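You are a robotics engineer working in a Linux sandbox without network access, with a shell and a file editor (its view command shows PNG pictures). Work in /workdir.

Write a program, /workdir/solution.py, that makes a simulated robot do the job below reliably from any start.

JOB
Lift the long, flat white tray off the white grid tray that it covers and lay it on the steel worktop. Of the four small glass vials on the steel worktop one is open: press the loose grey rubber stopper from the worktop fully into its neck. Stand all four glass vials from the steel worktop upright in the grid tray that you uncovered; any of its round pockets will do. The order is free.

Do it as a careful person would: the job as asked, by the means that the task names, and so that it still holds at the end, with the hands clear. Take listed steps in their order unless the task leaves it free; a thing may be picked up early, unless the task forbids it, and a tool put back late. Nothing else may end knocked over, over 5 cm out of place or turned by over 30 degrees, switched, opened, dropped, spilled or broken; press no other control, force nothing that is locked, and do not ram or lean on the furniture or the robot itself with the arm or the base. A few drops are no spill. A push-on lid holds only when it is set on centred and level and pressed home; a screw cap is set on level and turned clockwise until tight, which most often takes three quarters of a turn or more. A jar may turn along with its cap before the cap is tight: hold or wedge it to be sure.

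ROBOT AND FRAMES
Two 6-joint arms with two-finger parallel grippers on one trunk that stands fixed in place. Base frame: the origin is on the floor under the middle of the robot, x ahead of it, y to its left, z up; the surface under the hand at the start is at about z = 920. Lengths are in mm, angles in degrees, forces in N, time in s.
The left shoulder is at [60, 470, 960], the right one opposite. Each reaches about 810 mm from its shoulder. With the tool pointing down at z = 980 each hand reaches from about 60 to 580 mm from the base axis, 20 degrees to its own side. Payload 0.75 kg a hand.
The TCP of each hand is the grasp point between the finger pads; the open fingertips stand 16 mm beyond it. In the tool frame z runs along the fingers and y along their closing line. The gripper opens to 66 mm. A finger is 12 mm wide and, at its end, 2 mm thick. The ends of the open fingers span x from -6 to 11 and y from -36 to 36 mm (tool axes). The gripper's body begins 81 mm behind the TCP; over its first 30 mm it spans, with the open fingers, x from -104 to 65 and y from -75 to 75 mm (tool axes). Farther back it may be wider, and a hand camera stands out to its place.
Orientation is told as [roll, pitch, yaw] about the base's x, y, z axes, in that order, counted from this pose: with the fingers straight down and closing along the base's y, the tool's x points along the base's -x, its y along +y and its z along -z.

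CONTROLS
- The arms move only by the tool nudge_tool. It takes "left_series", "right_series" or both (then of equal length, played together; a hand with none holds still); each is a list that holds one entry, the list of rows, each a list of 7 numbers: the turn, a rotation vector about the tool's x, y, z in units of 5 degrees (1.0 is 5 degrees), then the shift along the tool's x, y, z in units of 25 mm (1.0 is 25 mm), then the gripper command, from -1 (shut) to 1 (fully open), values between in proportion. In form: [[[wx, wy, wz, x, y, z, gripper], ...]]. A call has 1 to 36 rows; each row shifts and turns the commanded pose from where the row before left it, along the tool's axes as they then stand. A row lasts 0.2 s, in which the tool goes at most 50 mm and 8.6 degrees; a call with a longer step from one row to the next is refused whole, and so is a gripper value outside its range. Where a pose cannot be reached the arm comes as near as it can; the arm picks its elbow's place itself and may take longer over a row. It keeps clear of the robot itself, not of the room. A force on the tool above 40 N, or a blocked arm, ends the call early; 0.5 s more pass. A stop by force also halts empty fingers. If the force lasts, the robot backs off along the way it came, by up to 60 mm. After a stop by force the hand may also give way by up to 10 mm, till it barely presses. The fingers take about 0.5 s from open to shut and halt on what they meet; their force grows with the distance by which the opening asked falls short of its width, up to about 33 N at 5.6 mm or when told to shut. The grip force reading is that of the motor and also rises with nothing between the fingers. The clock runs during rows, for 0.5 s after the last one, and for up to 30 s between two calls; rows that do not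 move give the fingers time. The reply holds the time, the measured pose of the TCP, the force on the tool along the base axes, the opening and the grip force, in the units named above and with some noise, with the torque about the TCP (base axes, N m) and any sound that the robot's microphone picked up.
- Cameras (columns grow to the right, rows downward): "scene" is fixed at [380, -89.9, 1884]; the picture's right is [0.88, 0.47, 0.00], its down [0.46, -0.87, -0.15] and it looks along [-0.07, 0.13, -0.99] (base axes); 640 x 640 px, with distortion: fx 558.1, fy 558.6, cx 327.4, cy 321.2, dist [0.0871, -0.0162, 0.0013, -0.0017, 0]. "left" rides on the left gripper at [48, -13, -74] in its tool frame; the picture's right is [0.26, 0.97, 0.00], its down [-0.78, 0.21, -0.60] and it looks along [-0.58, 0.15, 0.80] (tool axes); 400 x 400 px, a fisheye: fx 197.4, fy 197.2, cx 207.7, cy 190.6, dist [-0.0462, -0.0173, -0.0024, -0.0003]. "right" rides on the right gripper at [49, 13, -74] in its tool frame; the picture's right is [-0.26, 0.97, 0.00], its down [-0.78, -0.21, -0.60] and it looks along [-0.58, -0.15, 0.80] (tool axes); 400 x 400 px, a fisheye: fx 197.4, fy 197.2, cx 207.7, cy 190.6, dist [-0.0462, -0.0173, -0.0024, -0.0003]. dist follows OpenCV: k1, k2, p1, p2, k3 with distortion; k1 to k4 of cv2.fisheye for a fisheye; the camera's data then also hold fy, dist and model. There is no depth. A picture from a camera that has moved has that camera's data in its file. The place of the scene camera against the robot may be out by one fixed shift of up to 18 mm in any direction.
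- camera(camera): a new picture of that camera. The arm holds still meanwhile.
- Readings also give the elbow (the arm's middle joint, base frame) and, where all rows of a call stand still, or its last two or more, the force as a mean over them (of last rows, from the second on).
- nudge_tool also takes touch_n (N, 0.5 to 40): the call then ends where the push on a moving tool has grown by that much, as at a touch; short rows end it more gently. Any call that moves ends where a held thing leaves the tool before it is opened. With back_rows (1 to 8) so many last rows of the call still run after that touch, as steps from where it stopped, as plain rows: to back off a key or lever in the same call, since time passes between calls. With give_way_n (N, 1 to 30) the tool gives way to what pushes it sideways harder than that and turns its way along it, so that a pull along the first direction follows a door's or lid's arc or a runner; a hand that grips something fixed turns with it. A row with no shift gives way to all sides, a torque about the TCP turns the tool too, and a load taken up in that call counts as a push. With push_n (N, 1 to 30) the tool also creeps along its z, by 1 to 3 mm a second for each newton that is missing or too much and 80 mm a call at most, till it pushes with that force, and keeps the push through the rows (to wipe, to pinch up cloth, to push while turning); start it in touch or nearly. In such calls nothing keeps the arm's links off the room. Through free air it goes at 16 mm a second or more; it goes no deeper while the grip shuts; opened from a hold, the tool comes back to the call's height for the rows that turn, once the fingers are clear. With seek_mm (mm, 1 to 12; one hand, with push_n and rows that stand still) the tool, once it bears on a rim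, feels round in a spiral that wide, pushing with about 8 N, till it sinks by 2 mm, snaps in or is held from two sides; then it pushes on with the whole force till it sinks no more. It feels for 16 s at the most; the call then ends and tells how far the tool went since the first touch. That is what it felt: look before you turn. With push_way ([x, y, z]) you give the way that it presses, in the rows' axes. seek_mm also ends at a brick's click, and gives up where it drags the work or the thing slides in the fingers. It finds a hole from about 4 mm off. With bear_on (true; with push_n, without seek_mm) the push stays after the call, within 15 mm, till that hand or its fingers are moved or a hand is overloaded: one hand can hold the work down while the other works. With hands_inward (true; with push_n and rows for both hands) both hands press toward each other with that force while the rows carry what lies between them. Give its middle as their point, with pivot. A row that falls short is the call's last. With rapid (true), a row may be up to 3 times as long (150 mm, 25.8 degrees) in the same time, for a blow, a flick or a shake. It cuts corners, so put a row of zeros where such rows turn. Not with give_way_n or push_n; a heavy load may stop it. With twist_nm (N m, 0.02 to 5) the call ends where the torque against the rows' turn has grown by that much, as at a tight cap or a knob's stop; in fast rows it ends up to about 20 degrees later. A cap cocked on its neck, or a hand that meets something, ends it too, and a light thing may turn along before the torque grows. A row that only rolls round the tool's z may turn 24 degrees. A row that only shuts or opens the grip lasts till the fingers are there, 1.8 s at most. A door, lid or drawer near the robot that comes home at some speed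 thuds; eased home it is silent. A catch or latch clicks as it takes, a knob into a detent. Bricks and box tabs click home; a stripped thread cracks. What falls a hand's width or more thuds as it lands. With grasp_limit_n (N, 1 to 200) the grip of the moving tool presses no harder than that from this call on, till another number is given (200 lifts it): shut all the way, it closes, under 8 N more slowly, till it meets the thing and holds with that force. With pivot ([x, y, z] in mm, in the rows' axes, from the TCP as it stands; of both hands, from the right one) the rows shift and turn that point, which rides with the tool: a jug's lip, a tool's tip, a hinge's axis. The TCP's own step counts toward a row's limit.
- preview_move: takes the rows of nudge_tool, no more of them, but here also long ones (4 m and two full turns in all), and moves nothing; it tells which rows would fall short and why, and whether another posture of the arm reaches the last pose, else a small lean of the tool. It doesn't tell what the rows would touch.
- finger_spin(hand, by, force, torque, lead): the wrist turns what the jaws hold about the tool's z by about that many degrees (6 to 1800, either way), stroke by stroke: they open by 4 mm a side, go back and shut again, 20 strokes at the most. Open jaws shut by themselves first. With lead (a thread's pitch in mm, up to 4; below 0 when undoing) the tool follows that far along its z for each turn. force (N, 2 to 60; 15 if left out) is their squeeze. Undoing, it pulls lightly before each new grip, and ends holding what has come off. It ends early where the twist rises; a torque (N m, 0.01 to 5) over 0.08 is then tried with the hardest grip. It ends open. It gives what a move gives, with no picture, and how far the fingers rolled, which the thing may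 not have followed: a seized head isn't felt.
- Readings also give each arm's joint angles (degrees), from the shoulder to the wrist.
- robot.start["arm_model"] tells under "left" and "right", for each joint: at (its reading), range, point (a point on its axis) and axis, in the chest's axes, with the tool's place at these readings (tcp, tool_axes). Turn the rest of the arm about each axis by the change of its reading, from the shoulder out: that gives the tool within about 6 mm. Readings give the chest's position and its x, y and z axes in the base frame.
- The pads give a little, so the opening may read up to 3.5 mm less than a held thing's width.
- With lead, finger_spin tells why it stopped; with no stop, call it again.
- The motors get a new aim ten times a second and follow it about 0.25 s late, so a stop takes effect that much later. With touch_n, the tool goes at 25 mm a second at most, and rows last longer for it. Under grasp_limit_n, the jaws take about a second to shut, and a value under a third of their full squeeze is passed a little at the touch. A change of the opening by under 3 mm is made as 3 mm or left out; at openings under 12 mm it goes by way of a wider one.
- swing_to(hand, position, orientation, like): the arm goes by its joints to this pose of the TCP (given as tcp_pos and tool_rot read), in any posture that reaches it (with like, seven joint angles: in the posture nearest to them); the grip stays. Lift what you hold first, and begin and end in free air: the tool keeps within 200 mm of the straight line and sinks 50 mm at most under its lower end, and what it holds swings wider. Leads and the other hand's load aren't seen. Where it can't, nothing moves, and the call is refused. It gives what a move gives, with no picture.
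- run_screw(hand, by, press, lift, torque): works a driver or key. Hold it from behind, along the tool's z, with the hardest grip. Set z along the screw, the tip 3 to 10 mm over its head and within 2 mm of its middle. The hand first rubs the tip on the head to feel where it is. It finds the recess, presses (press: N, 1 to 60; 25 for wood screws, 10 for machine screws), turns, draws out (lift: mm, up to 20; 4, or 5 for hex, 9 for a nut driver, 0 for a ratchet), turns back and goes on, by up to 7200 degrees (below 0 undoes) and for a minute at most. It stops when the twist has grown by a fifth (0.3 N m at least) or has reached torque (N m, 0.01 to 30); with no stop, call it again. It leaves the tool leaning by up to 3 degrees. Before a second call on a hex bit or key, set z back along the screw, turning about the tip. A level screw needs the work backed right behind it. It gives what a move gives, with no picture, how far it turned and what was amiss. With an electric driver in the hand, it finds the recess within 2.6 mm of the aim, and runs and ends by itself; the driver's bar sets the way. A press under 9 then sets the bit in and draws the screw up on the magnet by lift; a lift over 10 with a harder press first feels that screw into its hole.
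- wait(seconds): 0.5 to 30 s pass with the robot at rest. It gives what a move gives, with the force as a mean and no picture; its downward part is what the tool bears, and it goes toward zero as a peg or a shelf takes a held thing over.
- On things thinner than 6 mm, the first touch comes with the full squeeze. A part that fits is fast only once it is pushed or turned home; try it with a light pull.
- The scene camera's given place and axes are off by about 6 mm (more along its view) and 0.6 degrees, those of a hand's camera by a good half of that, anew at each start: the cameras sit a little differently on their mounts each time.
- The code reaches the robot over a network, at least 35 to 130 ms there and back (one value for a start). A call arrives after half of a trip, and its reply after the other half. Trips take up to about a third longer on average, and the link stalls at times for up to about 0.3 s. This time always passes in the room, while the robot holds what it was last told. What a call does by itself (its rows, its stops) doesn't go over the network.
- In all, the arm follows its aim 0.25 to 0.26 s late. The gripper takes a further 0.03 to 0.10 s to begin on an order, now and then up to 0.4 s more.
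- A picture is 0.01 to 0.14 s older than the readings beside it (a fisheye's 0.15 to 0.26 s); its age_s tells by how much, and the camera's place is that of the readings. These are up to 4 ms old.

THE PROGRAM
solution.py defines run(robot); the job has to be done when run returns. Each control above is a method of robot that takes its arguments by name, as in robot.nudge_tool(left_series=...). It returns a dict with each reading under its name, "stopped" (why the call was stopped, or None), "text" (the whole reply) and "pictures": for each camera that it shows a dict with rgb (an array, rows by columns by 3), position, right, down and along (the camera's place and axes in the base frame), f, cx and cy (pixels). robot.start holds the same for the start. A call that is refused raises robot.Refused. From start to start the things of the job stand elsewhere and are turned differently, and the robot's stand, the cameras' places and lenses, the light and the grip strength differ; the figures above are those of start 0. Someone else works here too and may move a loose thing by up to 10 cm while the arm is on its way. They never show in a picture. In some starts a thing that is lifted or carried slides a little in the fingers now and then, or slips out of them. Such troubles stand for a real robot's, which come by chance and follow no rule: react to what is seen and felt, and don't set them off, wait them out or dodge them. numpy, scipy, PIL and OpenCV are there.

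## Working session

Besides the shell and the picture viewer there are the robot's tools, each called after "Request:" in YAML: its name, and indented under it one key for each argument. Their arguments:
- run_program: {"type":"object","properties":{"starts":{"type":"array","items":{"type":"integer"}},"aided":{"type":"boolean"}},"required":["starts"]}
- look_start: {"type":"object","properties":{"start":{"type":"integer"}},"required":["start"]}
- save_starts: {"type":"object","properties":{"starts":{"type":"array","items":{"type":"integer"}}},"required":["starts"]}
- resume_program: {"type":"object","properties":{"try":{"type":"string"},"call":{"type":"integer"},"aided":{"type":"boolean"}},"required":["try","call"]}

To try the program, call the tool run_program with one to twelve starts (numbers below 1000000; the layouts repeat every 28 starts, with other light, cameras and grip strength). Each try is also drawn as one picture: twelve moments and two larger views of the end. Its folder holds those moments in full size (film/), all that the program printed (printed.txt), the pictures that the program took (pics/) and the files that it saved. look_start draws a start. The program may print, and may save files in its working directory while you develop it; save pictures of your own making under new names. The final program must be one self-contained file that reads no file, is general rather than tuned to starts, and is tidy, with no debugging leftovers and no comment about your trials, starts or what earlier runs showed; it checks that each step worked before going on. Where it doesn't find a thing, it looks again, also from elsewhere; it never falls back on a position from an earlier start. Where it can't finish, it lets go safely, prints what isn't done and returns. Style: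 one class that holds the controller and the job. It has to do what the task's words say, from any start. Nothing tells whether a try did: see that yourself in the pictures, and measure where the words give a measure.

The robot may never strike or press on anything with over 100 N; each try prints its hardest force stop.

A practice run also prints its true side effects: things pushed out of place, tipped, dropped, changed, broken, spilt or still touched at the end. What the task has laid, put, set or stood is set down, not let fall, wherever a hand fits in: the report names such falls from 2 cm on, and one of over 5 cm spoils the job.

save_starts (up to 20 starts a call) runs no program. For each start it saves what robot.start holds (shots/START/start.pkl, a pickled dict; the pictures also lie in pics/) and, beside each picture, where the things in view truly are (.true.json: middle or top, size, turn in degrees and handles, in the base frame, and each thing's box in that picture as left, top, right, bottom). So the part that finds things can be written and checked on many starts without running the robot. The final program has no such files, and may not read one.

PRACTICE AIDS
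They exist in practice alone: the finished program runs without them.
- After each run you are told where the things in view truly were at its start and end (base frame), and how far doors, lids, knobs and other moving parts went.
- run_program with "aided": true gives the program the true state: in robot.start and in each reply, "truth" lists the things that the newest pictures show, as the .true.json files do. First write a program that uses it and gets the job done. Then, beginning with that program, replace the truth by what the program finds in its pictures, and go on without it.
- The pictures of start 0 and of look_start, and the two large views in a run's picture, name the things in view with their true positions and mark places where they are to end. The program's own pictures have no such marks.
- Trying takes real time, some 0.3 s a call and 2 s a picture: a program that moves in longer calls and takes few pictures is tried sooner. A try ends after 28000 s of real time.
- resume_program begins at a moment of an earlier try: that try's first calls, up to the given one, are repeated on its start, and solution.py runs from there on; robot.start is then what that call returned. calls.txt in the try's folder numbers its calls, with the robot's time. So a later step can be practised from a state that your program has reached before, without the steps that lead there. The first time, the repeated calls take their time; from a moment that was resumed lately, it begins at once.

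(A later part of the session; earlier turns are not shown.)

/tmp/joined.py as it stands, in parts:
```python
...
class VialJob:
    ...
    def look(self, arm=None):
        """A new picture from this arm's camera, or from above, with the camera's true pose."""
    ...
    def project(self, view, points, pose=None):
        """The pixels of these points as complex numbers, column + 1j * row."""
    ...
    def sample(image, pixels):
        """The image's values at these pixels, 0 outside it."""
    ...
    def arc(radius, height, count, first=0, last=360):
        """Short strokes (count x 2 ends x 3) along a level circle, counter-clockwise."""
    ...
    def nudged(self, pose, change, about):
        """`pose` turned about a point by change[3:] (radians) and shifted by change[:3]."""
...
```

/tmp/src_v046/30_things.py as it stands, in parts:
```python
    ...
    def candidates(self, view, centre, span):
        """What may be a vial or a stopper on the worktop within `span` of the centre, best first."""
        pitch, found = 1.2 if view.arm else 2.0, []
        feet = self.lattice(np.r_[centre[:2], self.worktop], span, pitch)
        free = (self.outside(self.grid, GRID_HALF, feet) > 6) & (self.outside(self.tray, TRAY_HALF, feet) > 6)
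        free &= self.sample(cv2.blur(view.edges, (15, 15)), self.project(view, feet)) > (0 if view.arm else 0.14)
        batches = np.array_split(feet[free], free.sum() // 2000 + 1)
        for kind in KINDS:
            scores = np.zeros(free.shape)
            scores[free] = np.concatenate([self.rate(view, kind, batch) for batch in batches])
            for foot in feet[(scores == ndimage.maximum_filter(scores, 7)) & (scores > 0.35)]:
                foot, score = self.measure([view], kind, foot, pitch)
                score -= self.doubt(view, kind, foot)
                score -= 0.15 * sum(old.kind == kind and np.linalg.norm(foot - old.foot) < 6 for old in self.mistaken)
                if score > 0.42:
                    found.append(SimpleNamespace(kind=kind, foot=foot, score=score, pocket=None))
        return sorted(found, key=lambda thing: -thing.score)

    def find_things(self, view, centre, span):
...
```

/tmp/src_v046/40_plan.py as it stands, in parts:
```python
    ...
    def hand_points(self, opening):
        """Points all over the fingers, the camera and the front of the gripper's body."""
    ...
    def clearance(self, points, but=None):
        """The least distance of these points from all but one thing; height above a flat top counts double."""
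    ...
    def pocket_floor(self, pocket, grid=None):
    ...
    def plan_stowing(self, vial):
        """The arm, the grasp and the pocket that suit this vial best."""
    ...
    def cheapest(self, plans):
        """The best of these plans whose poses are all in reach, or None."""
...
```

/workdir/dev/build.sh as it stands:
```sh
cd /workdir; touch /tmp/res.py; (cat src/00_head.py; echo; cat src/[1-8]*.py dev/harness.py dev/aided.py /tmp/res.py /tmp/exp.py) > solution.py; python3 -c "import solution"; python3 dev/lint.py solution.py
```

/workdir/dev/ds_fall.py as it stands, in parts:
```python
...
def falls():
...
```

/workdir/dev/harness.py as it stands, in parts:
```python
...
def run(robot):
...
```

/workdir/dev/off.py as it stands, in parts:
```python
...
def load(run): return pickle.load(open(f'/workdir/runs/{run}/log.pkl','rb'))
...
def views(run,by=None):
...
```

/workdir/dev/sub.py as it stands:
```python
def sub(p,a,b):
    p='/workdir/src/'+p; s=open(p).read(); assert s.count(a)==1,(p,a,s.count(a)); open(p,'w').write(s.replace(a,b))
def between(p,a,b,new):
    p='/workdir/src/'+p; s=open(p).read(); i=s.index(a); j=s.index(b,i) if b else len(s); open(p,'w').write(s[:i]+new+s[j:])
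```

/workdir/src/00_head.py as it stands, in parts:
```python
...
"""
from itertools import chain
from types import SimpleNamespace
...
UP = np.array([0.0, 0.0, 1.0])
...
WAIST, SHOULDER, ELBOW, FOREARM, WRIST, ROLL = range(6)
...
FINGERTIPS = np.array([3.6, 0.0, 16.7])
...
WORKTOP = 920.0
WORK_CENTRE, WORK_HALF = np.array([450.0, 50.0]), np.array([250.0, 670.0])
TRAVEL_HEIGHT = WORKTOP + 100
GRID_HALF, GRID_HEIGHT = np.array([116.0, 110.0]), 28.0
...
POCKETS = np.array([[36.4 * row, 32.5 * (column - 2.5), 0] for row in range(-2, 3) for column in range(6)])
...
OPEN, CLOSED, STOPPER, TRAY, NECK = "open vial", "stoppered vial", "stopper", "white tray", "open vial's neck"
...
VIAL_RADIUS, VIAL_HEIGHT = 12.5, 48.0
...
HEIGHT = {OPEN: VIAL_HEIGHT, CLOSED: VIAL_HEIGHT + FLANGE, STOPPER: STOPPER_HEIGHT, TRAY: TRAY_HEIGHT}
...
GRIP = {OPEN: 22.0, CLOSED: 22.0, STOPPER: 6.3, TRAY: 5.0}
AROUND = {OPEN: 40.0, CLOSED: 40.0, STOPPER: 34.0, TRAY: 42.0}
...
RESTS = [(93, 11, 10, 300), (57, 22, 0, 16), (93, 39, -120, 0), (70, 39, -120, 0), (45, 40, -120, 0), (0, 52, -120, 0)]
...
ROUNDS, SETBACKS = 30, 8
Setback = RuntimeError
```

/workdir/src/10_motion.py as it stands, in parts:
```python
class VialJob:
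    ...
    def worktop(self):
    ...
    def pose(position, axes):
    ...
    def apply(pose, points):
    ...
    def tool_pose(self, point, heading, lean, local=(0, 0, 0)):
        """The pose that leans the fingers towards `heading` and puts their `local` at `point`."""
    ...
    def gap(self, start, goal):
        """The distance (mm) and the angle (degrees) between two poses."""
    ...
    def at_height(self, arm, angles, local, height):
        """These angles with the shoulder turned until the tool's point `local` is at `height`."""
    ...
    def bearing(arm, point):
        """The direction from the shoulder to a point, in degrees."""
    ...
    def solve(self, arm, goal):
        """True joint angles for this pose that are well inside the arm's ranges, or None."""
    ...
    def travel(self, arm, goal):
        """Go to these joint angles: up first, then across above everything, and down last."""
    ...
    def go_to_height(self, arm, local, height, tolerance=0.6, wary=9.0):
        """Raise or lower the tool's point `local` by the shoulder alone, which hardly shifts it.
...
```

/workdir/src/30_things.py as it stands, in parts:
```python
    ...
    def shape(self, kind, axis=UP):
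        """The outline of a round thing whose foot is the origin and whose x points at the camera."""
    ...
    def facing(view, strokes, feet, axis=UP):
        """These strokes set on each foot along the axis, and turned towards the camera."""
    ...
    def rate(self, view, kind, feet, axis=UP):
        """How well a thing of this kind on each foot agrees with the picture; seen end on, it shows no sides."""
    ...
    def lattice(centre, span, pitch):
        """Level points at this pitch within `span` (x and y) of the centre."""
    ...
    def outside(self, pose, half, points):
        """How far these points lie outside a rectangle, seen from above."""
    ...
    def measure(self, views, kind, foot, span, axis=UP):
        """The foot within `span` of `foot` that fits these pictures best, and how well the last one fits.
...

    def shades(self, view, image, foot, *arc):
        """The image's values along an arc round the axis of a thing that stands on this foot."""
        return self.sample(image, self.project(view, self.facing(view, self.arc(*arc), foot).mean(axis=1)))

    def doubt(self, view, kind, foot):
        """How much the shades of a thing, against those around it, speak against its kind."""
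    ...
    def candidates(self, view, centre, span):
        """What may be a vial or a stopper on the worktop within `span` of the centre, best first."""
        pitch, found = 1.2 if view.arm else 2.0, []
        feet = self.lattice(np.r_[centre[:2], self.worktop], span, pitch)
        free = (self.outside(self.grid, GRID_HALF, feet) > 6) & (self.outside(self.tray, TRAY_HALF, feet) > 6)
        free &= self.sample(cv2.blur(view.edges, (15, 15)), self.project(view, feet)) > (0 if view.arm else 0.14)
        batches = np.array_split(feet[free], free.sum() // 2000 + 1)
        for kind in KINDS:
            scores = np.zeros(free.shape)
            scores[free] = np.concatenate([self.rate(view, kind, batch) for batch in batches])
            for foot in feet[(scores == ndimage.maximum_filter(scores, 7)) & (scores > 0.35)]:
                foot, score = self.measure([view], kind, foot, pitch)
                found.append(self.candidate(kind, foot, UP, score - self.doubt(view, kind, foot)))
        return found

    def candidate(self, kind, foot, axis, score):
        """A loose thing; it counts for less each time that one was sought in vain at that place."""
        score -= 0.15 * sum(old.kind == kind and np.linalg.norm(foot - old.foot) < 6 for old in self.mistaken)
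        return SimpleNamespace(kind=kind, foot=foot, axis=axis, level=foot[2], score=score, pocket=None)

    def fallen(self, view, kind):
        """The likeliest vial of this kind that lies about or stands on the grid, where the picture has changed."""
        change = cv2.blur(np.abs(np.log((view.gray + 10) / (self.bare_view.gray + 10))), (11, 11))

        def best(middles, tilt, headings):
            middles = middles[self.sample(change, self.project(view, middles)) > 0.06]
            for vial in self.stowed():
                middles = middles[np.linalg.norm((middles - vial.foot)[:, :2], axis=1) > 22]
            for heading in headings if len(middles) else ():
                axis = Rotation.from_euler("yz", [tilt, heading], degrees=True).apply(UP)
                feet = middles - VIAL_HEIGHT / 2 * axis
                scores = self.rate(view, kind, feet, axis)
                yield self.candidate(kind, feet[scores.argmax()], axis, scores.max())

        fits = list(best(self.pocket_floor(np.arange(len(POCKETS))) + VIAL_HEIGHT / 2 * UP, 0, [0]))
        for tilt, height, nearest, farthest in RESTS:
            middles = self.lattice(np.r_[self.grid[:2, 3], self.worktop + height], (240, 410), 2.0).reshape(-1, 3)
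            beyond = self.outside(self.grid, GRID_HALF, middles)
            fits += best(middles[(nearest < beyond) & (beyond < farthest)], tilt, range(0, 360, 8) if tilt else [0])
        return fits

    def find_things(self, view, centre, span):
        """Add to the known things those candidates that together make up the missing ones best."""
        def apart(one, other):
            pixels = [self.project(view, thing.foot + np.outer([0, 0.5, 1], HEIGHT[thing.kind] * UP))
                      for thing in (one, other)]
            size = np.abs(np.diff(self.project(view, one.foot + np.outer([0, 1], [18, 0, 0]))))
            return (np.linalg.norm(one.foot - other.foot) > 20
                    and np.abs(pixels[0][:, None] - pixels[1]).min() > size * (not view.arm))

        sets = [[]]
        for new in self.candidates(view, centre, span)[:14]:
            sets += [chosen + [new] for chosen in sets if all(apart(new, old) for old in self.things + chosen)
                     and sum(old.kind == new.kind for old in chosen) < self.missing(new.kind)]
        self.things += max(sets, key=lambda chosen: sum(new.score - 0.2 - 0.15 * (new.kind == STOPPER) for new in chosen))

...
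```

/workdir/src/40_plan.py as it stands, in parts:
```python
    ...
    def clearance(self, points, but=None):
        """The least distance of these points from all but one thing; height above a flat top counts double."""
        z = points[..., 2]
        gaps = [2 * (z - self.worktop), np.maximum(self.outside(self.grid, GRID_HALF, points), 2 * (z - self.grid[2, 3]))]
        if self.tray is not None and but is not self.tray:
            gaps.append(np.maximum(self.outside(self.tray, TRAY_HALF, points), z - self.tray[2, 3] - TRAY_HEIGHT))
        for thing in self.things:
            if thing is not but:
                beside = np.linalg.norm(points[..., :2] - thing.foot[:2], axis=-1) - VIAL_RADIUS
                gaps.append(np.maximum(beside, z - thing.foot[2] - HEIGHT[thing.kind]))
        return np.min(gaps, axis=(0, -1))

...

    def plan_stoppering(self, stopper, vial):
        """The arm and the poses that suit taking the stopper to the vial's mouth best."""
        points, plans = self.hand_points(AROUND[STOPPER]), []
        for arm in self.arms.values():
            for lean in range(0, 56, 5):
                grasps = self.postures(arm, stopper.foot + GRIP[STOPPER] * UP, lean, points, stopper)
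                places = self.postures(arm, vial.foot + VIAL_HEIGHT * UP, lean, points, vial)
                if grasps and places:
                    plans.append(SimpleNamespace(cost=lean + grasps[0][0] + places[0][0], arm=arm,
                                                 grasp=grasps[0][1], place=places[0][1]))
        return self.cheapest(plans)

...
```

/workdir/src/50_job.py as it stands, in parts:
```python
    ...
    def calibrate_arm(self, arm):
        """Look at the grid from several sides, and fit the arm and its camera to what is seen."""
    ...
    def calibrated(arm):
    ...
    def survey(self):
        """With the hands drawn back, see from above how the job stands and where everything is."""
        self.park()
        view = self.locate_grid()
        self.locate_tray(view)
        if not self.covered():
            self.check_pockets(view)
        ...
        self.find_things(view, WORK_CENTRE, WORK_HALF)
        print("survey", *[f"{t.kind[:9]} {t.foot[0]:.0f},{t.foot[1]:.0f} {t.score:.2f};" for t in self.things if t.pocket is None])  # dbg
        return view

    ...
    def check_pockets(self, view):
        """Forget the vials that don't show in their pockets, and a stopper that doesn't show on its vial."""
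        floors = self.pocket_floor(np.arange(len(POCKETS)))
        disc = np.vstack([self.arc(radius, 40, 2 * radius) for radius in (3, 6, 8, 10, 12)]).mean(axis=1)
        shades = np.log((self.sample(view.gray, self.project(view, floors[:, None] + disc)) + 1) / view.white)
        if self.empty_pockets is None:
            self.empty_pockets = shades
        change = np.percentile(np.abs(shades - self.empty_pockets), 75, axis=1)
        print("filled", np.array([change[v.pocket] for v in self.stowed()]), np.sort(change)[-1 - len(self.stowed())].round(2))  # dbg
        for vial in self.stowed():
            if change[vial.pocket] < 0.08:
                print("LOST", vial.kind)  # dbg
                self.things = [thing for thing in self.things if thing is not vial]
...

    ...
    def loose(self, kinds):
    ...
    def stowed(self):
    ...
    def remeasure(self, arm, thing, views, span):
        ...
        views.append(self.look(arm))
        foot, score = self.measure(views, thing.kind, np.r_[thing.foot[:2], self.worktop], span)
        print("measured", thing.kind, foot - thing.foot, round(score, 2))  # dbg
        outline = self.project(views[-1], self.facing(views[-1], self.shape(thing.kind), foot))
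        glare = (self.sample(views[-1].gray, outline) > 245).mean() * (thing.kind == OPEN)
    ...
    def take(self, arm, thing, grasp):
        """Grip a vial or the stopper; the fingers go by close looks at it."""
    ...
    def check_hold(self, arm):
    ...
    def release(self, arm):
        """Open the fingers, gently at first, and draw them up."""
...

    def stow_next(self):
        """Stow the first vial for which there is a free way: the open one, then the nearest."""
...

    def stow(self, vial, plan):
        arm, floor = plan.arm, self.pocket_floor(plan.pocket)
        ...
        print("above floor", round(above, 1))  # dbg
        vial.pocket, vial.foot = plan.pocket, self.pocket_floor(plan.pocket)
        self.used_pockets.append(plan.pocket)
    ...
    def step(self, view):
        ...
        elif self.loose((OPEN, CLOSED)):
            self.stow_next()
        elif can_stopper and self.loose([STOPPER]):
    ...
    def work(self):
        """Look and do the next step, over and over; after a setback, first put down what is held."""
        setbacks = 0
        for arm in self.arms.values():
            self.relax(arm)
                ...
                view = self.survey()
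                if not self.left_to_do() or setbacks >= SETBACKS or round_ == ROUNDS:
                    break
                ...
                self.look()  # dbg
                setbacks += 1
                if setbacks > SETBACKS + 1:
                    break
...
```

```bash
cd /workdir; cat > /tmp/e.py <<'E'
exec(open('dev/sub.py').read())
sub('30_things.py','''                scores = self.rate(view, kind, feet, axis)
                yield self.candidate(kind, feet[scores.argmax()], axis, scores.max())
''','''                foot, score = self.measure([view], kind, feet[self.rate(view, kind, feet, axis).argmax()], 1.8, axis)
                cap = np.median(self.shades(view, view.gray, foot, 5, HEIGHT[kind] - 1.5, 12, axis=axis))
                yield self.candidate(kind, foot, axis, score - (kind == CLOSED) * max(0, 2 * cap / view.white - 0.8))
                DBG.append((cap / view.white,foot,axis))
''')
sub('30_things.py','range(0, 360, 8)','range(0, 360, 6)')
sub('30_things.py','''    def shades(self, view, image, foot, *arc):
        """The image's values along an arc round the axis of a thing that stands on this foot."""
        return self.sample(image, self.project(view, self.facing(view, self.arc(*arc), foot).mean(axis=1)))''','''    def shades(self, view, image, foot, *arc, axis=UP):
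        """The image's values along an arc round the axis of a thing that stands on this foot."""
        return self.sample(image, self.project(view, self.facing(view, self.arc(*arc), foot, axis).mean(axis=1)))''')
E
python3 /tmp/e.py; cat > /tmp/a.py <<'E'
exec(open('/workdir/dev/ds_fall.py').read())
for f in falls():
    J,v=f.J,f.v; J.bare_view=f.prev; J.things=[]; t0=time.time(); DBG=[]
    fits=sorted(J.fallen(v,f.kind),key=lambda t:-t.score); b=fits[0]
    tl=lambda b:round(np.degrees(np.arccos(b.axis[2])))
    wrong=[x for x in fits if np.linalg.norm(x.foot+24*x.axis-f.c)>15 or x.axis@b.axis<0]
    right=[x for x in fits if np.linalg.norm(x.foot+24*x.axis-f.c)<7 and abs(tl(x)-f.t['tilt'])<15 and (f.axis is None or x.axis@f.axis>0.9)]
    cap=[d[0] for d in DBG if right and d[1] is right[0].foot]
    print(f.run[4:],f.i,f.t['name'][:3],f.t['centre'][2],f.t['tilt'],'->',tl(b),(b.foot+24*b.axis-f.c).round(1),'' if f.axis is None else round(np.degrees(np.arccos(min(1,b.axis@f.axis)))),'%.2f'%b.score,'right %.2f'%(right[0].score if right else 0),'wrong %.2f'%(wrong[0].score if wrong else 0),np.round(cap,2),'%.1fs'%(time.time()-t0))
E
python3 /tmp/a.py
```

```text
start0 131 sto 942.0 57 -> 93 [ -0.7  -1.6 -11. ] 38 0.67 right 0.64 wrong 0.36 [ 0.25] 0.9s
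start0 159 sto 931.0 93 -> 93 [ 0.8  0.6  0. ]  0.65 right 0.65 wrong 0.17 [ 0.43] 0.4s
start0 186 sto 931.0 93 -> 93 [-0.   0.5  0. ] 0 0.67 right 0.67 wrong 0.36 [ 0.34] 0.4s
start0 214 gla 931.0 95 -> 93 [ 2.3 -0.4  0. ]  0.48 right 0.48 wrong 0.37 [ 0.65] 0.3s
start12 124 gla 931.0 95 -> 93 [ 0.3  1.7  0. ]  0.60 right 0.60 wrong 0.46 [ 0.73] 0.3s
start12 152 sto 931.0 94 -> 93 [ 0.2  0.4  0. ] 1 0.49 right 0.49 wrong 0.37 [ 0.54] 1.0s
start12 179 sto 931.0 93 -> 93 [ 0.3  1.2  0. ] 5 0.66 right 0.66 wrong 0.38 [ 0.32] 0.5s
start12 207 sto 931.0 93 -> 93 [ 1.   0.6  0. ]  0.79 right 0.79 wrong 0.35 [ 0.41] 0.4s
start20 131 sto 931.0 93 -> 93 [ 0.8 -0.7  0. ] 1 0.73 right 0.73 wrong 0.30 [ 0.19] 0.6s
start20 157 sto 931.0 93 -> 93 [ 0.4 -0.3  0. ] 1 0.73 right 0.73 wrong 0.33 [ 0.27] 1.0s
start20 188 sto 931.0 93 -> 93 [ 0.1 -0.3  0. ] 2 0.74 right 0.74 wrong 0.32 [ 0.36] 0.6s
start20 215 gla 931.0 94 -> 93 [ 0.5  0.7  0. ]  0.66 right 0.66 wrong 0.49 [ 0.71] 0.6s
start3 120 sto 931.0 94 -> 93 [-1.  -0.6  0. ] 2 0.74 right 0.74 wrong 0.41 [ 0.27] 0.7s
start3 152 gla 953.0 50 -> 93 [-16.  -43.6 -22. ]  0.68 right 0.00 wrong 0.68 [] 1.0s
start3 152 sto 931.0 94 -> 93 [-0.  -0.6  0. ] 2 0.69 right 0.69 wrong 0.38 [ 0.32] 1.0s
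start3 179 sto 931.0 93 -> 93 [ 0.4  0.2  0. ] 1 0.72 right 0.72 wrong 0.37 [ 0.34] 0.6s
start3 202 sto 931.0 93 -> 93 [ 0.8  0.2  0. ] 2 0.75 right 0.75 wrong 0.33 [ 0.38] 0.8s
start7 128 sto 931.0 93 -> 93 [ 0.4 -0.5  0. ] 1 0.66 right 0.66 wrong 0.47 [ 0.2] 0.6s
start7 157 sto 931.0 93 -> 93 [ 0.2 -1.   0. ] 1 0.76 right 0.76 wrong 0.30 [ 0.44] 0.4s
start7 186 sto 931.0 93 -> 93 [ 1.2 -0.9  0. ] 1 0.70 right 0.70 wrong 0.48 [ 0.33] 0.9s
start7 213 gla 931.0 95 -> 93 [ 1.6 -0.2  0. ]  0.56 right 0.56 wrong 0.45 [ 0.71] 0.4s
start1 123 sto 956.0 0 -> 0 [  0.7   1.8  16. ] 0 0.78 right 0.77 wrong 0.78 [ 0.34] 0.7s
start1 155 sto 956.0 0 -> 0 [  2.7   1.7  16. ] 0 0.74 right 0.73 wrong 0.74 [ 0.31] 0.9s
start1 181 sto 956.0 0 -> 0 [  0.1   3.   16. ] 0 0.76 right 0.73 wrong 0.76 [ 0.32] 0.8s
start1 214 gla 972.0 0 -> 0 [-2.1  7.5  0. ]  0.52 right 0.00 wrong 0.47 [] 0.7s
start10 122 sto 956.0 0 -> 0 [-0.8  0.2  0. ] 0 0.70 right 0.70 wrong 0.68 [ 0.37] 1.3s
start10 151 sto 960.0 45 -> 45 [ 1.5 -0.1  0. ] 4 0.50 right 0.50 wrong 0.38 [ 0.3] 1.2s
start10 178 gla 956.0 0 -> 0 [ 1.4 -2.4 16. ]  0.65 right 0.65 wrong 0.65 [ 0.55] 0.9s
start10 205 sto 972.0 9 -> 93 [ -3.4  -3.5 -13. ] 102 0.48 right 0.00 wrong 0.46 [] 1.1s
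start16 122 sto 931.0 94 -> 93 [ 0.9 -0.6  0. ] 1 0.70 right 0.70 wrong 0.34 [ 0.41] 0.5s
start16 152 sto 958.0 94 -> 93 [-1.2 -0.2  1. ] 2 0.61 right 0.61 wrong 0.42 [ 0.43] 1.2s
start16 183 sto 956.0 0 -> 0 [ 0.4 -0.6 16. ] 0 0.82 right 0.81 wrong 0.82 [ 0.35] 0.8s
start16 211 gla 931.0 94 -> 93 [ 0.3  0.4  0. ]  0.57 right 0.57 wrong 0.41 [ 0.66] 0.3s
start23 125 gla 959.0 73 -> 70 [ 0.2  0.7  0. ]  0.62 right 0.62 wrong 0.53 [ 0.72] 0.9s
start23 151 sto 956.0 0 -> 0 [-0.6  1.4  0. ] 0 0.72 right 0.72 wrong 0.72 [ 0.33] 1.0s
start23 177 sto 956.0 0 -> 0 [-0.3 -3.  16. ] 0 0.70 right 0.67 wrong 0.70 [ 0.31] 0.9s
start23 207 sto 931.0 93 -> 93 [ 0.8 -0.6  0. ]  0.53 right 0.53 wrong 0.29 [ 0.33] 0.5s
start5 135 sto 956.0 0 -> 0 [-0.4  2.2  0. ] 0 0.71 right 0.71 wrong 0.70 [ 0.36] 1.2s
start5 161 gla 931.0 95 -> 93 [ 0.9 -0.2  0. ]  0.45 right 0.45 wrong 0.42 [ 0.63] 0.5s
start5 189 sto 931.0 93 -> 93 [ 0.1 -0.7  0. ] 2 0.69 right 0.69 wrong 0.42 [ 0.32] 1.0s
start5 217 sto 931.0 93 -> 93 [-0.2  1.   0. ]  0.56 right 0.56 wrong 0.40 [ 0.51] 0.7s
```

View /workdir/runs/049_start23/film.png

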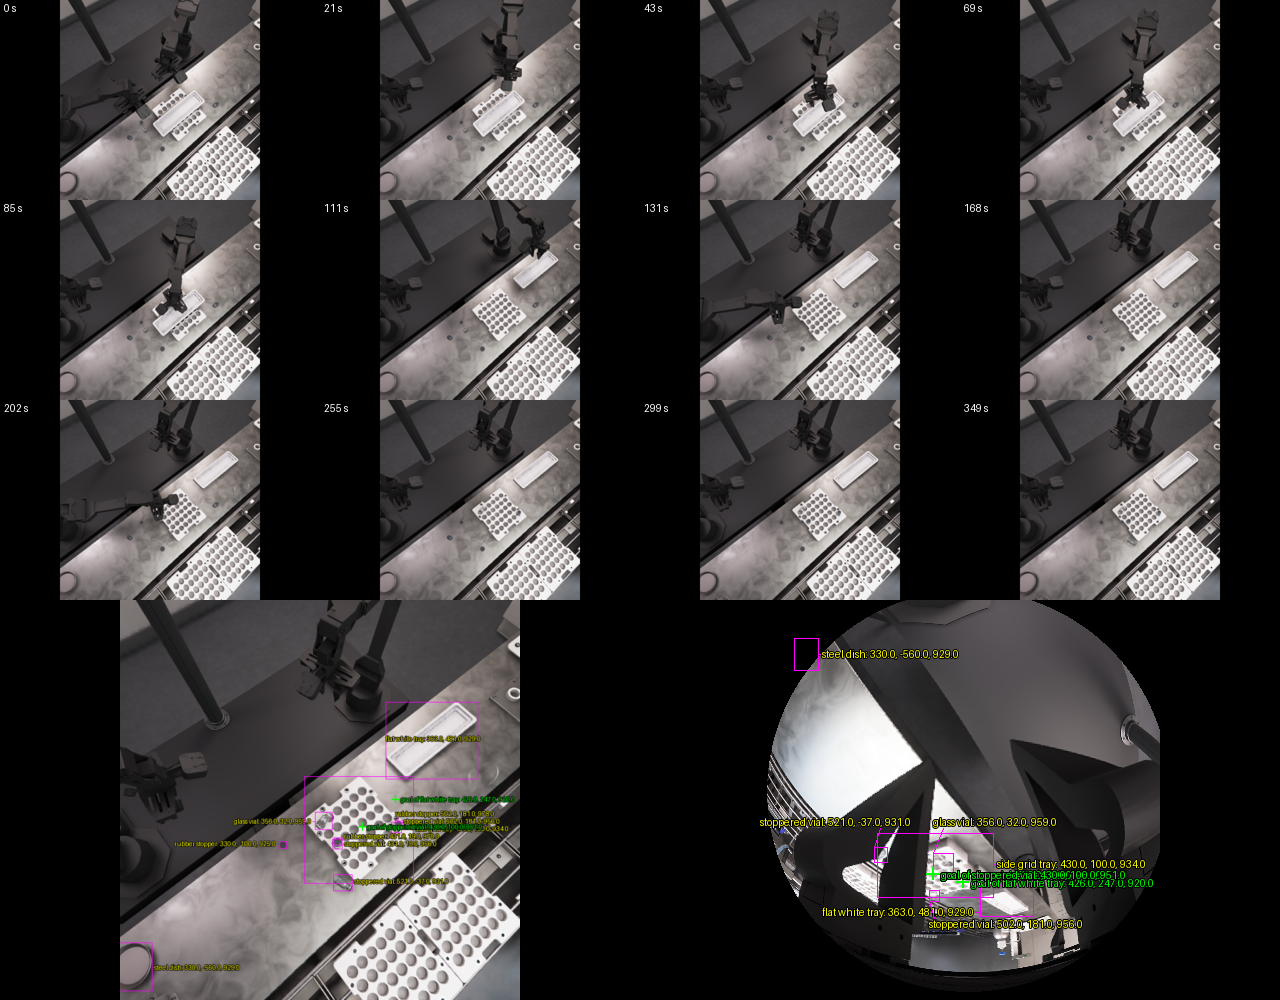

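```bash
cd /workdir; cat > /tmp/e.py <<'E'
exec(open('dev/sub.py').read())
between('30_things.py','    def candidate(self','    def find_things','''    def candidate(self, kind, foot, axis, score, handicap=0.0):
        """A loose thing; it counts for less each time that one was sought in vain at that place."""
        score -= 0.15 * sum(old.kind == kind and np.linalg.norm(foot - old.foot) < 6 for old in self.mistaken)
        return SimpleNamespace(kind=kind, foot=foot, axis=axis, level=foot[2] - self.worktop, pocket=None,
                               score=score, worth=score - 0.2 - handicap)

    def fallen(self, view, kind):
        """The likeliest vial of this kind that lies about or stands on the grid, where the picture has changed."""
        change = cv2.blur(np.abs(np.log((view.gray + 10) / (self.bare_view.gray + 10))), (11, 11))

        def fits(middles, tilt, handicap):
            middles = middles[self.sample(change, self.project(view, middles)) > 0.06]
            for vial in self.stowed():
                middles = middles[np.linalg.norm((middles - vial.foot)[:, :2], axis=1) > 22]
            for heading in range(0, 360, 6 if tilt else 360) if len(middles) else ():
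                axis = self.vial_axes(tilt, heading)[:, 2]
                feet = middles - VIAL_HEIGHT / 2 * axis
                foot, score = self.measure([view], kind, feet[self.rate(view, kind, feet, axis).argmax()], 1.8, axis)
                cap = np.median(self.shades(view, view.gray, foot, 5, HEIGHT[kind] - 1.5, 12, axis=axis)) / view.white
                yield self.candidate(kind, foot, axis, score - (kind == CLOSED) * max(0, 2 * cap - 0.95), handicap)

        found = list(fits(self.pocket_floor(np.arange(len(POCKETS))) + VIAL_HEIGHT / 2 * UP, 0, 0.04))
        for tilt, height, nearest, farthest in RESTS:
            middles = self.lattice(np.r_[self.grid[:2, 3], self.worktop + height], (240, 410), 2.0).reshape(-1, 3)
            beyond = self.outside(self.grid, GRID_HALF, middles)
            found += fits(middles[(nearest < beyond) & (beyond < farthest)], tilt, 0.1)
        return sorted(found, key=lambda vial: -vial.worth)[:1]

    @staticmethod
    def vial_axes(tilt, heading):
        return Rotation.from_euler("yz", [tilt, heading], degrees=True).as_matrix()

''')
sub('30_things.py','''                found.append(self.candidate(kind, foot, UP, score - self.doubt(view, kind, foot)))
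        return found
''','''                score -= self.doubt(view, kind, foot)
                found.append(self.candidate(kind, foot, UP, score, 0.15 * (kind == STOPPER)))
        if self.setbacks and self.bare_view and not view.arm:
            found += self.fallen(view, OPEN) + self.fallen(view, CLOSED)
        return sorted([thing for thing in found if thing.score > 0.42], key=lambda thing: -thing.score)
''')
between('30_things.py','        def apart(one, other):','        sets = [[]]','''        def apart(*pair):
            one, other = (thing.foot + np.outer([0, 0.5, 1], HEIGHT[thing.kind] * thing.axis) for thing in pair)
            size = np.abs(np.diff(self.project(view, one[0] + np.outer([0, 1], [18, 0, 0])))) * (not view.arm)
            return (np.linalg.norm(one[:, None] - other, axis=-1).min() > 20
                    and np.abs(self.project(view, one)[:, None] - self.project(view, other)).min() > size)

''')
sub('30_things.py','sum(new.score - 0.2 - 0.15 * (new.kind == STOPPER) for new in chosen)','sum(new.worth for new in chosen)')
sub('40_plan.py','''                beside = np.linalg.norm(points[..., :2] - thing.foot[:2], axis=-1) - VIAL_RADIUS
                gaps.append(np.maximum(beside, z - thing.foot[2] - HEIGHT[thing.kind]))''','''                beside = np.linalg.norm(np.cross(points - thing.foot, thing.axis), axis=-1) - VIAL_RADIUS
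                along = (points - thing.foot) @ thing.axis
                gaps.append(np.max([beside, -along, along - HEIGHT[thing.kind]], axis=0))''')
sub('40_plan.py','''    def plan_stoppering(''','''    def bare_spot(self, view, arm, near):
        """A part of the worktop beside the grid that is free and in easy reach of this arm."""
        def cost(spot):
            clutter = self.sample(view.edges, self.project(view, self.lattice(spot, 60, 3))).mean()
            stretch = abs(np.linalg.norm(spot - arm.points[SHOULDER]) - 440)
            crowded = max(0, 55 - self.clearance(spot[None] + 30 * UP))
            return 200 * clutter + 0.1 * stretch + 0.03 * np.linalg.norm(spot - near) + 5 * crowded

        return min(self.apply(self.grid, self.lattice(-GRID_HEIGHT * UP, (100, 360), 20)).reshape(-1, 3), key=cost)

    def plan_righting(self, view, vial):
        """The arm and the poses that stand a toppled vial on a bare spot, or else lay it there so that they can."""
        points, plans = self.hand_points(AROUND[vial.kind]), []

        def cramped(pose):
            hand = self.apply(pose, points)
            beyond = np.minimum(hand[:, 0] - self.grid[0, 3] - WORKTOP_DEPTH, self.worktop + 70 - hand[:, 2]).max()
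            room = min(self.clearance(hand, vial), -beyond)
            return 0.3 * max(0, 14 - room) ** 2 if room > 2.5 else np.inf

        heading = np.degrees(np.arctan2(vial.axis[1], vial.axis[0]))
        into_vial = np.linalg.inv(self.pose(vial.foot, self.vial_axes(np.degrees(np.arccos(vial.axis[2])), heading)))
        point = vial.foot + GRIP[vial.kind] * vial.axis
        for arm in self.arms.values():
            spot = self.bare_spot(view, arm, vial.foot)
            rests = [(0, self.pose(spot, self.vial_axes(0, yaw))) for yaw in range(0, 360, 15)]
            for swing in (-110, 110):
                axes = self.vial_axes(RESTS[0][0], self.bearing(arm, spot) + swing)
                rests.append((200, self.pose(spot + RESTS[0][1] * UP - VIAL_HEIGHT / 2 * axes[:, 2], axes)))
            for flip, lean, roll in product((0, 180), (-40, -20, 0, 20, 35, 50), np.radians([0, -15, 15])):
                grasp = self.tool_pose(point - 4.5 * UP, heading + flip, lean, FINGERTIPS)
                grasp = self.nudged(grasp, np.r_[0, 0, 0, roll * vial.axis], point)
                cost = cramped(grasp) + 40 * abs(roll)
                if cost < np.inf and self.solve(arm, grasp) is not None:
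                    for more, rest in rests:
                        place = rest @ into_vial @ grasp
                        plans.append(SimpleNamespace(cost=cost + more + cramped(place) + 0.1 * self.gap(grasp, place)[1],
                                                     arm=arm, grasp=grasp, place=place))
        return self.cheapest([plan for plan in plans if plan.cost < np.inf])

    def plan_stoppering(''')
sub('00_head.py','from itertools import chain','from itertools import chain, product')
sub('00_head.py','TRAVEL_HEIGHT = WORKTOP + 100','''# The worktop is free of machinery this far beyond the grid's middle.
WORKTOP_DEPTH = 170.0
TRAVEL_HEIGHT = WORKTOP + 100''')
between('50_job.py','        floors = self.pocket_floor(np.arange','        print("filled"','''        disc = np.vstack([self.arc(radius, 40, 2 * radius) for radius in (3, 6, 8, 10, 12)]).mean(axis=1)

        def shades(picture):
            points = self.pocket_floor(np.arange(len(POCKETS)), picture.grid)[:, None] + disc
            return np.log((self.sample(picture.gray, self.project(picture, points)) + 1) / picture.white)

        view.grid, self.bare_view = self.grid, self.bare_view or view
        change = np.percentile(np.abs(shades(view) - shades(self.bare_view)), 75, axis=1)
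''')
sub('50_job.py','''        foot, score = self.measure(views, thing.kind, np.r_[thing.foot[:2], self.worktop], span)
''','''        expected = np.r_[thing.foot[:2], self.worktop + thing.level]
        foot, score = self.measure(views, thing.kind, expected, span, thing.axis)
''')
sub('50_job.py','self.facing(views[-1], self.shape(thing.kind), foot))','self.facing(views[-1], self.shape(thing.kind), foot, thing.axis))')
between('50_job.py','    def stow_next(self):','    def stow(self','''    def stow_next(self, view):
        """Deal with the first vial to which there is a free way: one on the grid, the open one, then the nearest."""
        vials = self.loose((OPEN, CLOSED))
        vials.sort(key=lambda vial: (vial.level < 1, vial.kind != OPEN, np.linalg.norm(vial.foot - self.grid[:3, 3])))
        for vial in vials:
            toppled = self.toppled(vial.axis)
            plan = self.plan_righting(view, vial) if toppled else self.plan_stowing(vial)
            if plan and not self.calibrated(plan.arm):
                return self.calibrate_arm(plan.arm)
            if plan:
                return self.set_right(vial, plan) if toppled else self.stow(vial, plan)
            self.mistaken.append(vial)
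        raise Setback("neither arm has a free way to a vial")

    def set_right(self, vial, plan):
        """Pick up a toppled vial, turn it high above everything, and set it on the worktop."""
        arm, height = plan.arm, self.apply(plan.place, FINGERTIPS)[2]
        print("right", vial.kind, vial.foot, vial.axis, arm.hand, round(plan.cost), plan.grasp[:3, 2], plan.place[:3, 2])  # dbg
        self.take(arm, vial, plan.grasp)
        self.travel(arm, self.at_height(arm, self.solve(arm, plan.place), FINGERTIPS, height + 15))
        arm.load.grasp = plan.place
        self.check_hold(arm)
        self.look(arm)  # dbg
        above = self.go_to_height(arm, FINGERTIPS, height - 3, wary=14)
        print("stood", above - 3)  # dbg
        self.look(arm)  # dbg
        self.release(arm)

''')
sub('50_job.py','self.stow_next()','self.stow_next(view)')
sub('50_job.py','vial.pocket, vial.foot = plan.pocket, self.pocket_floor(plan.pocket)','vial.pocket, vial.foot, vial.axis = plan.pocket, self.pocket_floor(plan.pocket), UP') if 0 else 0
sub('50_job.py','        setbacks = 0\n','')
sub('50_job.py','or setbacks >= SETBACKS','or self.setbacks >= SETBACKS')
sub('50_job.py','''                setbacks += 1
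                if setbacks >''','''                self.setbacks += 1
                if self.setbacks >''')
sub('50_job.py','''{t.score:.2f};"''','''{t.score:.2f}{'' if t.level < 1 else ' L%.0f' % t.level};"''')
E
python3 /tmp/e.py; cat > /tmp/a.py <<'E'
exec(open('/workdir/dev/ds_fall.py').read())
for f in falls():
    J,v=f.J,f.v; J.bare_view=f.prev; J.setbacks=1; t0=time.time()
    J.things=[t for t in J.things if t.kind==STOPPER]
    for t in J.things: t.axis=UP
    b=J.fallen(v,f.kind)[0]; J.things.append(b)
    tl=lambda b:round(np.degrees(np.arccos(b.axis[2])))
    tag=f.run[4:],f.i,f.t['name'][:3],f.t['centre'][2],f.t['tilt'],'->',tl(b),(b.foot+24*b.axis-f.c).round(0),'%.2f'%b.score
    if not J.toppled(b.axis): print(*tag); continue
    p=J.plan_righting(v,b)
    ang=lambda P:'(%d %d)'%(np.degrees(np.arctan2(-P[2,0],-P[2,2])),np.degrees(np.arcsin(P[2,1])))
    print(*tag,f.c[:2].round(),*(() if not p else (p.arm.hand,round(p.cost),ang(p.grasp),ang(p.place),p.place[:2,3].round(),np.degrees(J.solve(p.arm,p.grasp))[3:].round(),np.degrees(J.solve(p.arm,p.place))[3:].round())),'%.1fs'%(time.time()-t0))
E
python3 /tmp/a.py
```

```text
start0 131 sto 942.0 57 -> 93 [ -1.  -2. -11.] 0.67 [438. -64.] 1.2s
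start0 159 sto 931.0 93 -> 93 [ 1.  1.  0.] 0.71 [ 536.  256.] left 220 (0 0) (0 0) [ 526.  353.] [-0. 85.  0.] [  -0.   78. -110.] 0.7s
start0 186 sto 931.0 93 -> 93 [-0.  1.  0.] 0.67 [ 375. -224.] right 23 (-40 0) (52 0) [ 521. -148.] [   4.  119.    7.] [-65.  24.  80.] 0.7s
start0 214 gla 931.0 95 -> 93 [ 2. -0.  0.] 0.48 [ 343. -162.] 0.5s
start12 124 gla 931.0 95 -> 93 [ 0.  2.  0.] 0.60 [ 417. -111.] right 212 (0 0) (0 0) [ 530. -226.] [  0.  83.  21.] [  -0.   86. -110.] 0.6s
start12 152 sto 931.0 94 -> 93 [ 0.  0.  0.] 0.64 [ 469.  192.] left 239 (35 0) (34 0) [ 530.  249.] [ 12.  28. -20.] [-36.  73.  94.] 1.3s
start12 179 sto 931.0 93 -> 93 [ 0.  1.  0.] 0.66 [ 375. -166.] right 217 (0 0) (0 0) [ 330. -286.] [  0.  74.   8.] [  -0.   67. -110.] 0.8s
start12 207 sto 931.0 93 -> 93 [ 1.  1.  0.] 0.80 [ 531. -134.] right 221 (20 0) (19 0) [ 530. -203.] [-5. 61. 15.] [-18. 104. 114.] 0.7s
start20 131 sto 931.0 93 -> 93 [ 1. -1.  0.] 0.73 [ 382. -191.] right 210 (0 0) (0 0) [ 388. -288.] [ 0. 73. -1.] [  -0.   69. -110.] 0.9s
start20 157 sto 931.0 93 -> 93 [ 0. -0.  0.] 0.73 [459. -91.] right 242 (35 0) (34 0) [ 367. -280.] [-23.  37.  40.] [-28.  88. 133.] 1.3s
start20 188 sto 931.0 93 -> 93 [ 0. -0.  0.] 0.74 [ 487.  188.] 0.9s
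start20 215 gla 931.0 94 -> 93 [ 0.  1.  0.] 0.66 [ 395. -129.] right 206 (0 0) (0 0) [ 368. -288.] [ -0.  79. -38.] [  -0.   68. -110.] 1.0s
start3 120 sto 931.0 94 -> 93 [-1. -1.  0.] 0.74 [ 377. -117.] right 210 (0 0) (0 0) [ 350. -226.] [-0. 78. -6.] [  -0.   69. -110.] 1.0s
start3 152 gla 953.0 50 -> 93 [-16. -44. -22.] 0.68 [383. -67.] right 210 (0 0) (0 0) [ 370. -226.] [-0. 78. -5.] [  -0.   70. -110.] 1.4s
start3 152 sto 931.0 94 -> 93 [-0. -1.  0.] 0.69 [ 367. -110.] right 210 (0 0) (0 0) [ 370. -226.] [-0. 78. -5.] [  -0.   70. -110.] 1.4s
start3 179 sto 931.0 93 -> 93 [ 0.  0.  0.] 0.72 [462. -90.] right 252 (34 0) (34 0) [ 369. -219.] [-31.  45.  57.] [-28.  91. 130.] 0.8s
start3 202 sto 931.0 93 -> 93 [ 1.  0.  0.] 0.75 [ 487.  184.] 1.1s
start7 128 sto 931.0 93 -> 93 [ 0. -0.  0.] 0.66 [ 366. -205.] right 211 (0 0) (0 0) [ 320. -288.] [  0.  71.   5.] [  -0.   66. -110.] 0.9s
start7 157 sto 931.0 93 -> 93 [ 0. -1.  0.] 0.85 [ 504.  204.] left 211 (0 0) (0 0) [ 506.  408.] [  0.  85.   7.] [  -0.   75. -110.] 0.7s
start7 186 sto 931.0 93 -> 93 [ 1. -1.  0.] 0.70 [462. -97.] right 222 (20 0) (19 0) [ 320. -285.] [-8. 58. 25.] [-17.  77. 127.] 1.1s
start7 213 gla 931.0 95 -> 93 [ 2. -0.  0.] 0.56 [ 500. -147.] right 209 (0 0) (0 0) [ 321. -291.] [  0.  91.  24.] [   0.   66.  110.] 0.7s
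start1 123 sto 956.0 0 -> 0 [ 0.  1.  0.] 0.77
start1 155 sto 956.0 0 -> 0 [ 1. -1.  0.] 0.73
start1 181 sto 956.0 0 -> 0 [-1.  0.  0.] 0.73
start1 214 gla 972.0 0 -> 0 [-2.  7.  0.] 0.52
start10 122 sto 956.0 0 -> 0 [-1.  0.  0.] 0.70
start10 151 sto 960.0 45 -> 0 [-4. 22. -4.] 0.46
start10 178 gla 956.0 0 -> 0 [ 3. -1.  0.] 0.65
start10 205 sto 972.0 9 -> 0 [-33.   8. -16.] 0.60
start16 122 sto 931.0 94 -> 93 [ 1. -1.  0.] 0.72 [ 509.  216.] left 211 (0 0) (0 0) [ 483.  349.] [  0.  84.   5.] [  -0.   74. -110.] 0.7s
start16 152 sto 958.0 94 -> 93 [-1. -0.  1.] 0.67 [353. -15.] left 23 (-39 0) (52 0) [ 483.  344.] [  40.   55.  107.] [-48.  92. 121.] 1.4s
start16 183 sto 956.0 0 -> 0 [-1. -0.  0.] 0.81
start16 211 gla 931.0 94 -> 93 [ 0.  0.  0.] 0.57 [ 467. -106.] right 23 (-40 0) (53 0) [ 346. -283.] [  43.   44.  107.] [-25. 114. 151.] 0.6s
start23 125 gla 959.0 73 -> 70 [ 0.  1.  0.] 0.62 [ 350.   31.] left 16 (-20 0) (50 0) [ 488.  391.] [  12.   62.  144.] [-43.  97. 124.] 1.2s
start23 151 sto 956.0 0 -> 0 [-1.  1.  0.] 0.72
start23 177 sto 956.0 0 -> 0 [-2. -1.  0.] 0.67
start23 207 sto 931.0 93 -> 93 [ 1. -1.  0.] 0.53 [515. -40.] 0.7s
start5 135 sto 956.0 0 -> 0 [-0.  2.  0.] 0.71
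start5 161 gla 931.0 95 -> 93 [ 1. -0.  0.] 0.45 [ 299. -117.] right 43 (-39 0) (52 0) [ 345. -304.] [  49.   33.  102.] [-33. 105. 143.] 0.8s
start5 189 sto 931.0 93 -> 93 [ 0. -1.  0.] 0.69 [429. -80.] right 37 (49 0) (-42 0) [ 338. -304.] [  53.   73. -103.] [-44.  73. -60.] 1.2s
start5 217 sto 931.0 93 -> 93 [-0.  1.  0.] 0.71 [ 522. -106.] right 219 (-20 0) (-19 0) [ 353. -318.] [   4.   61.  167.] [ 17.  77.  52.] 1.0s
```

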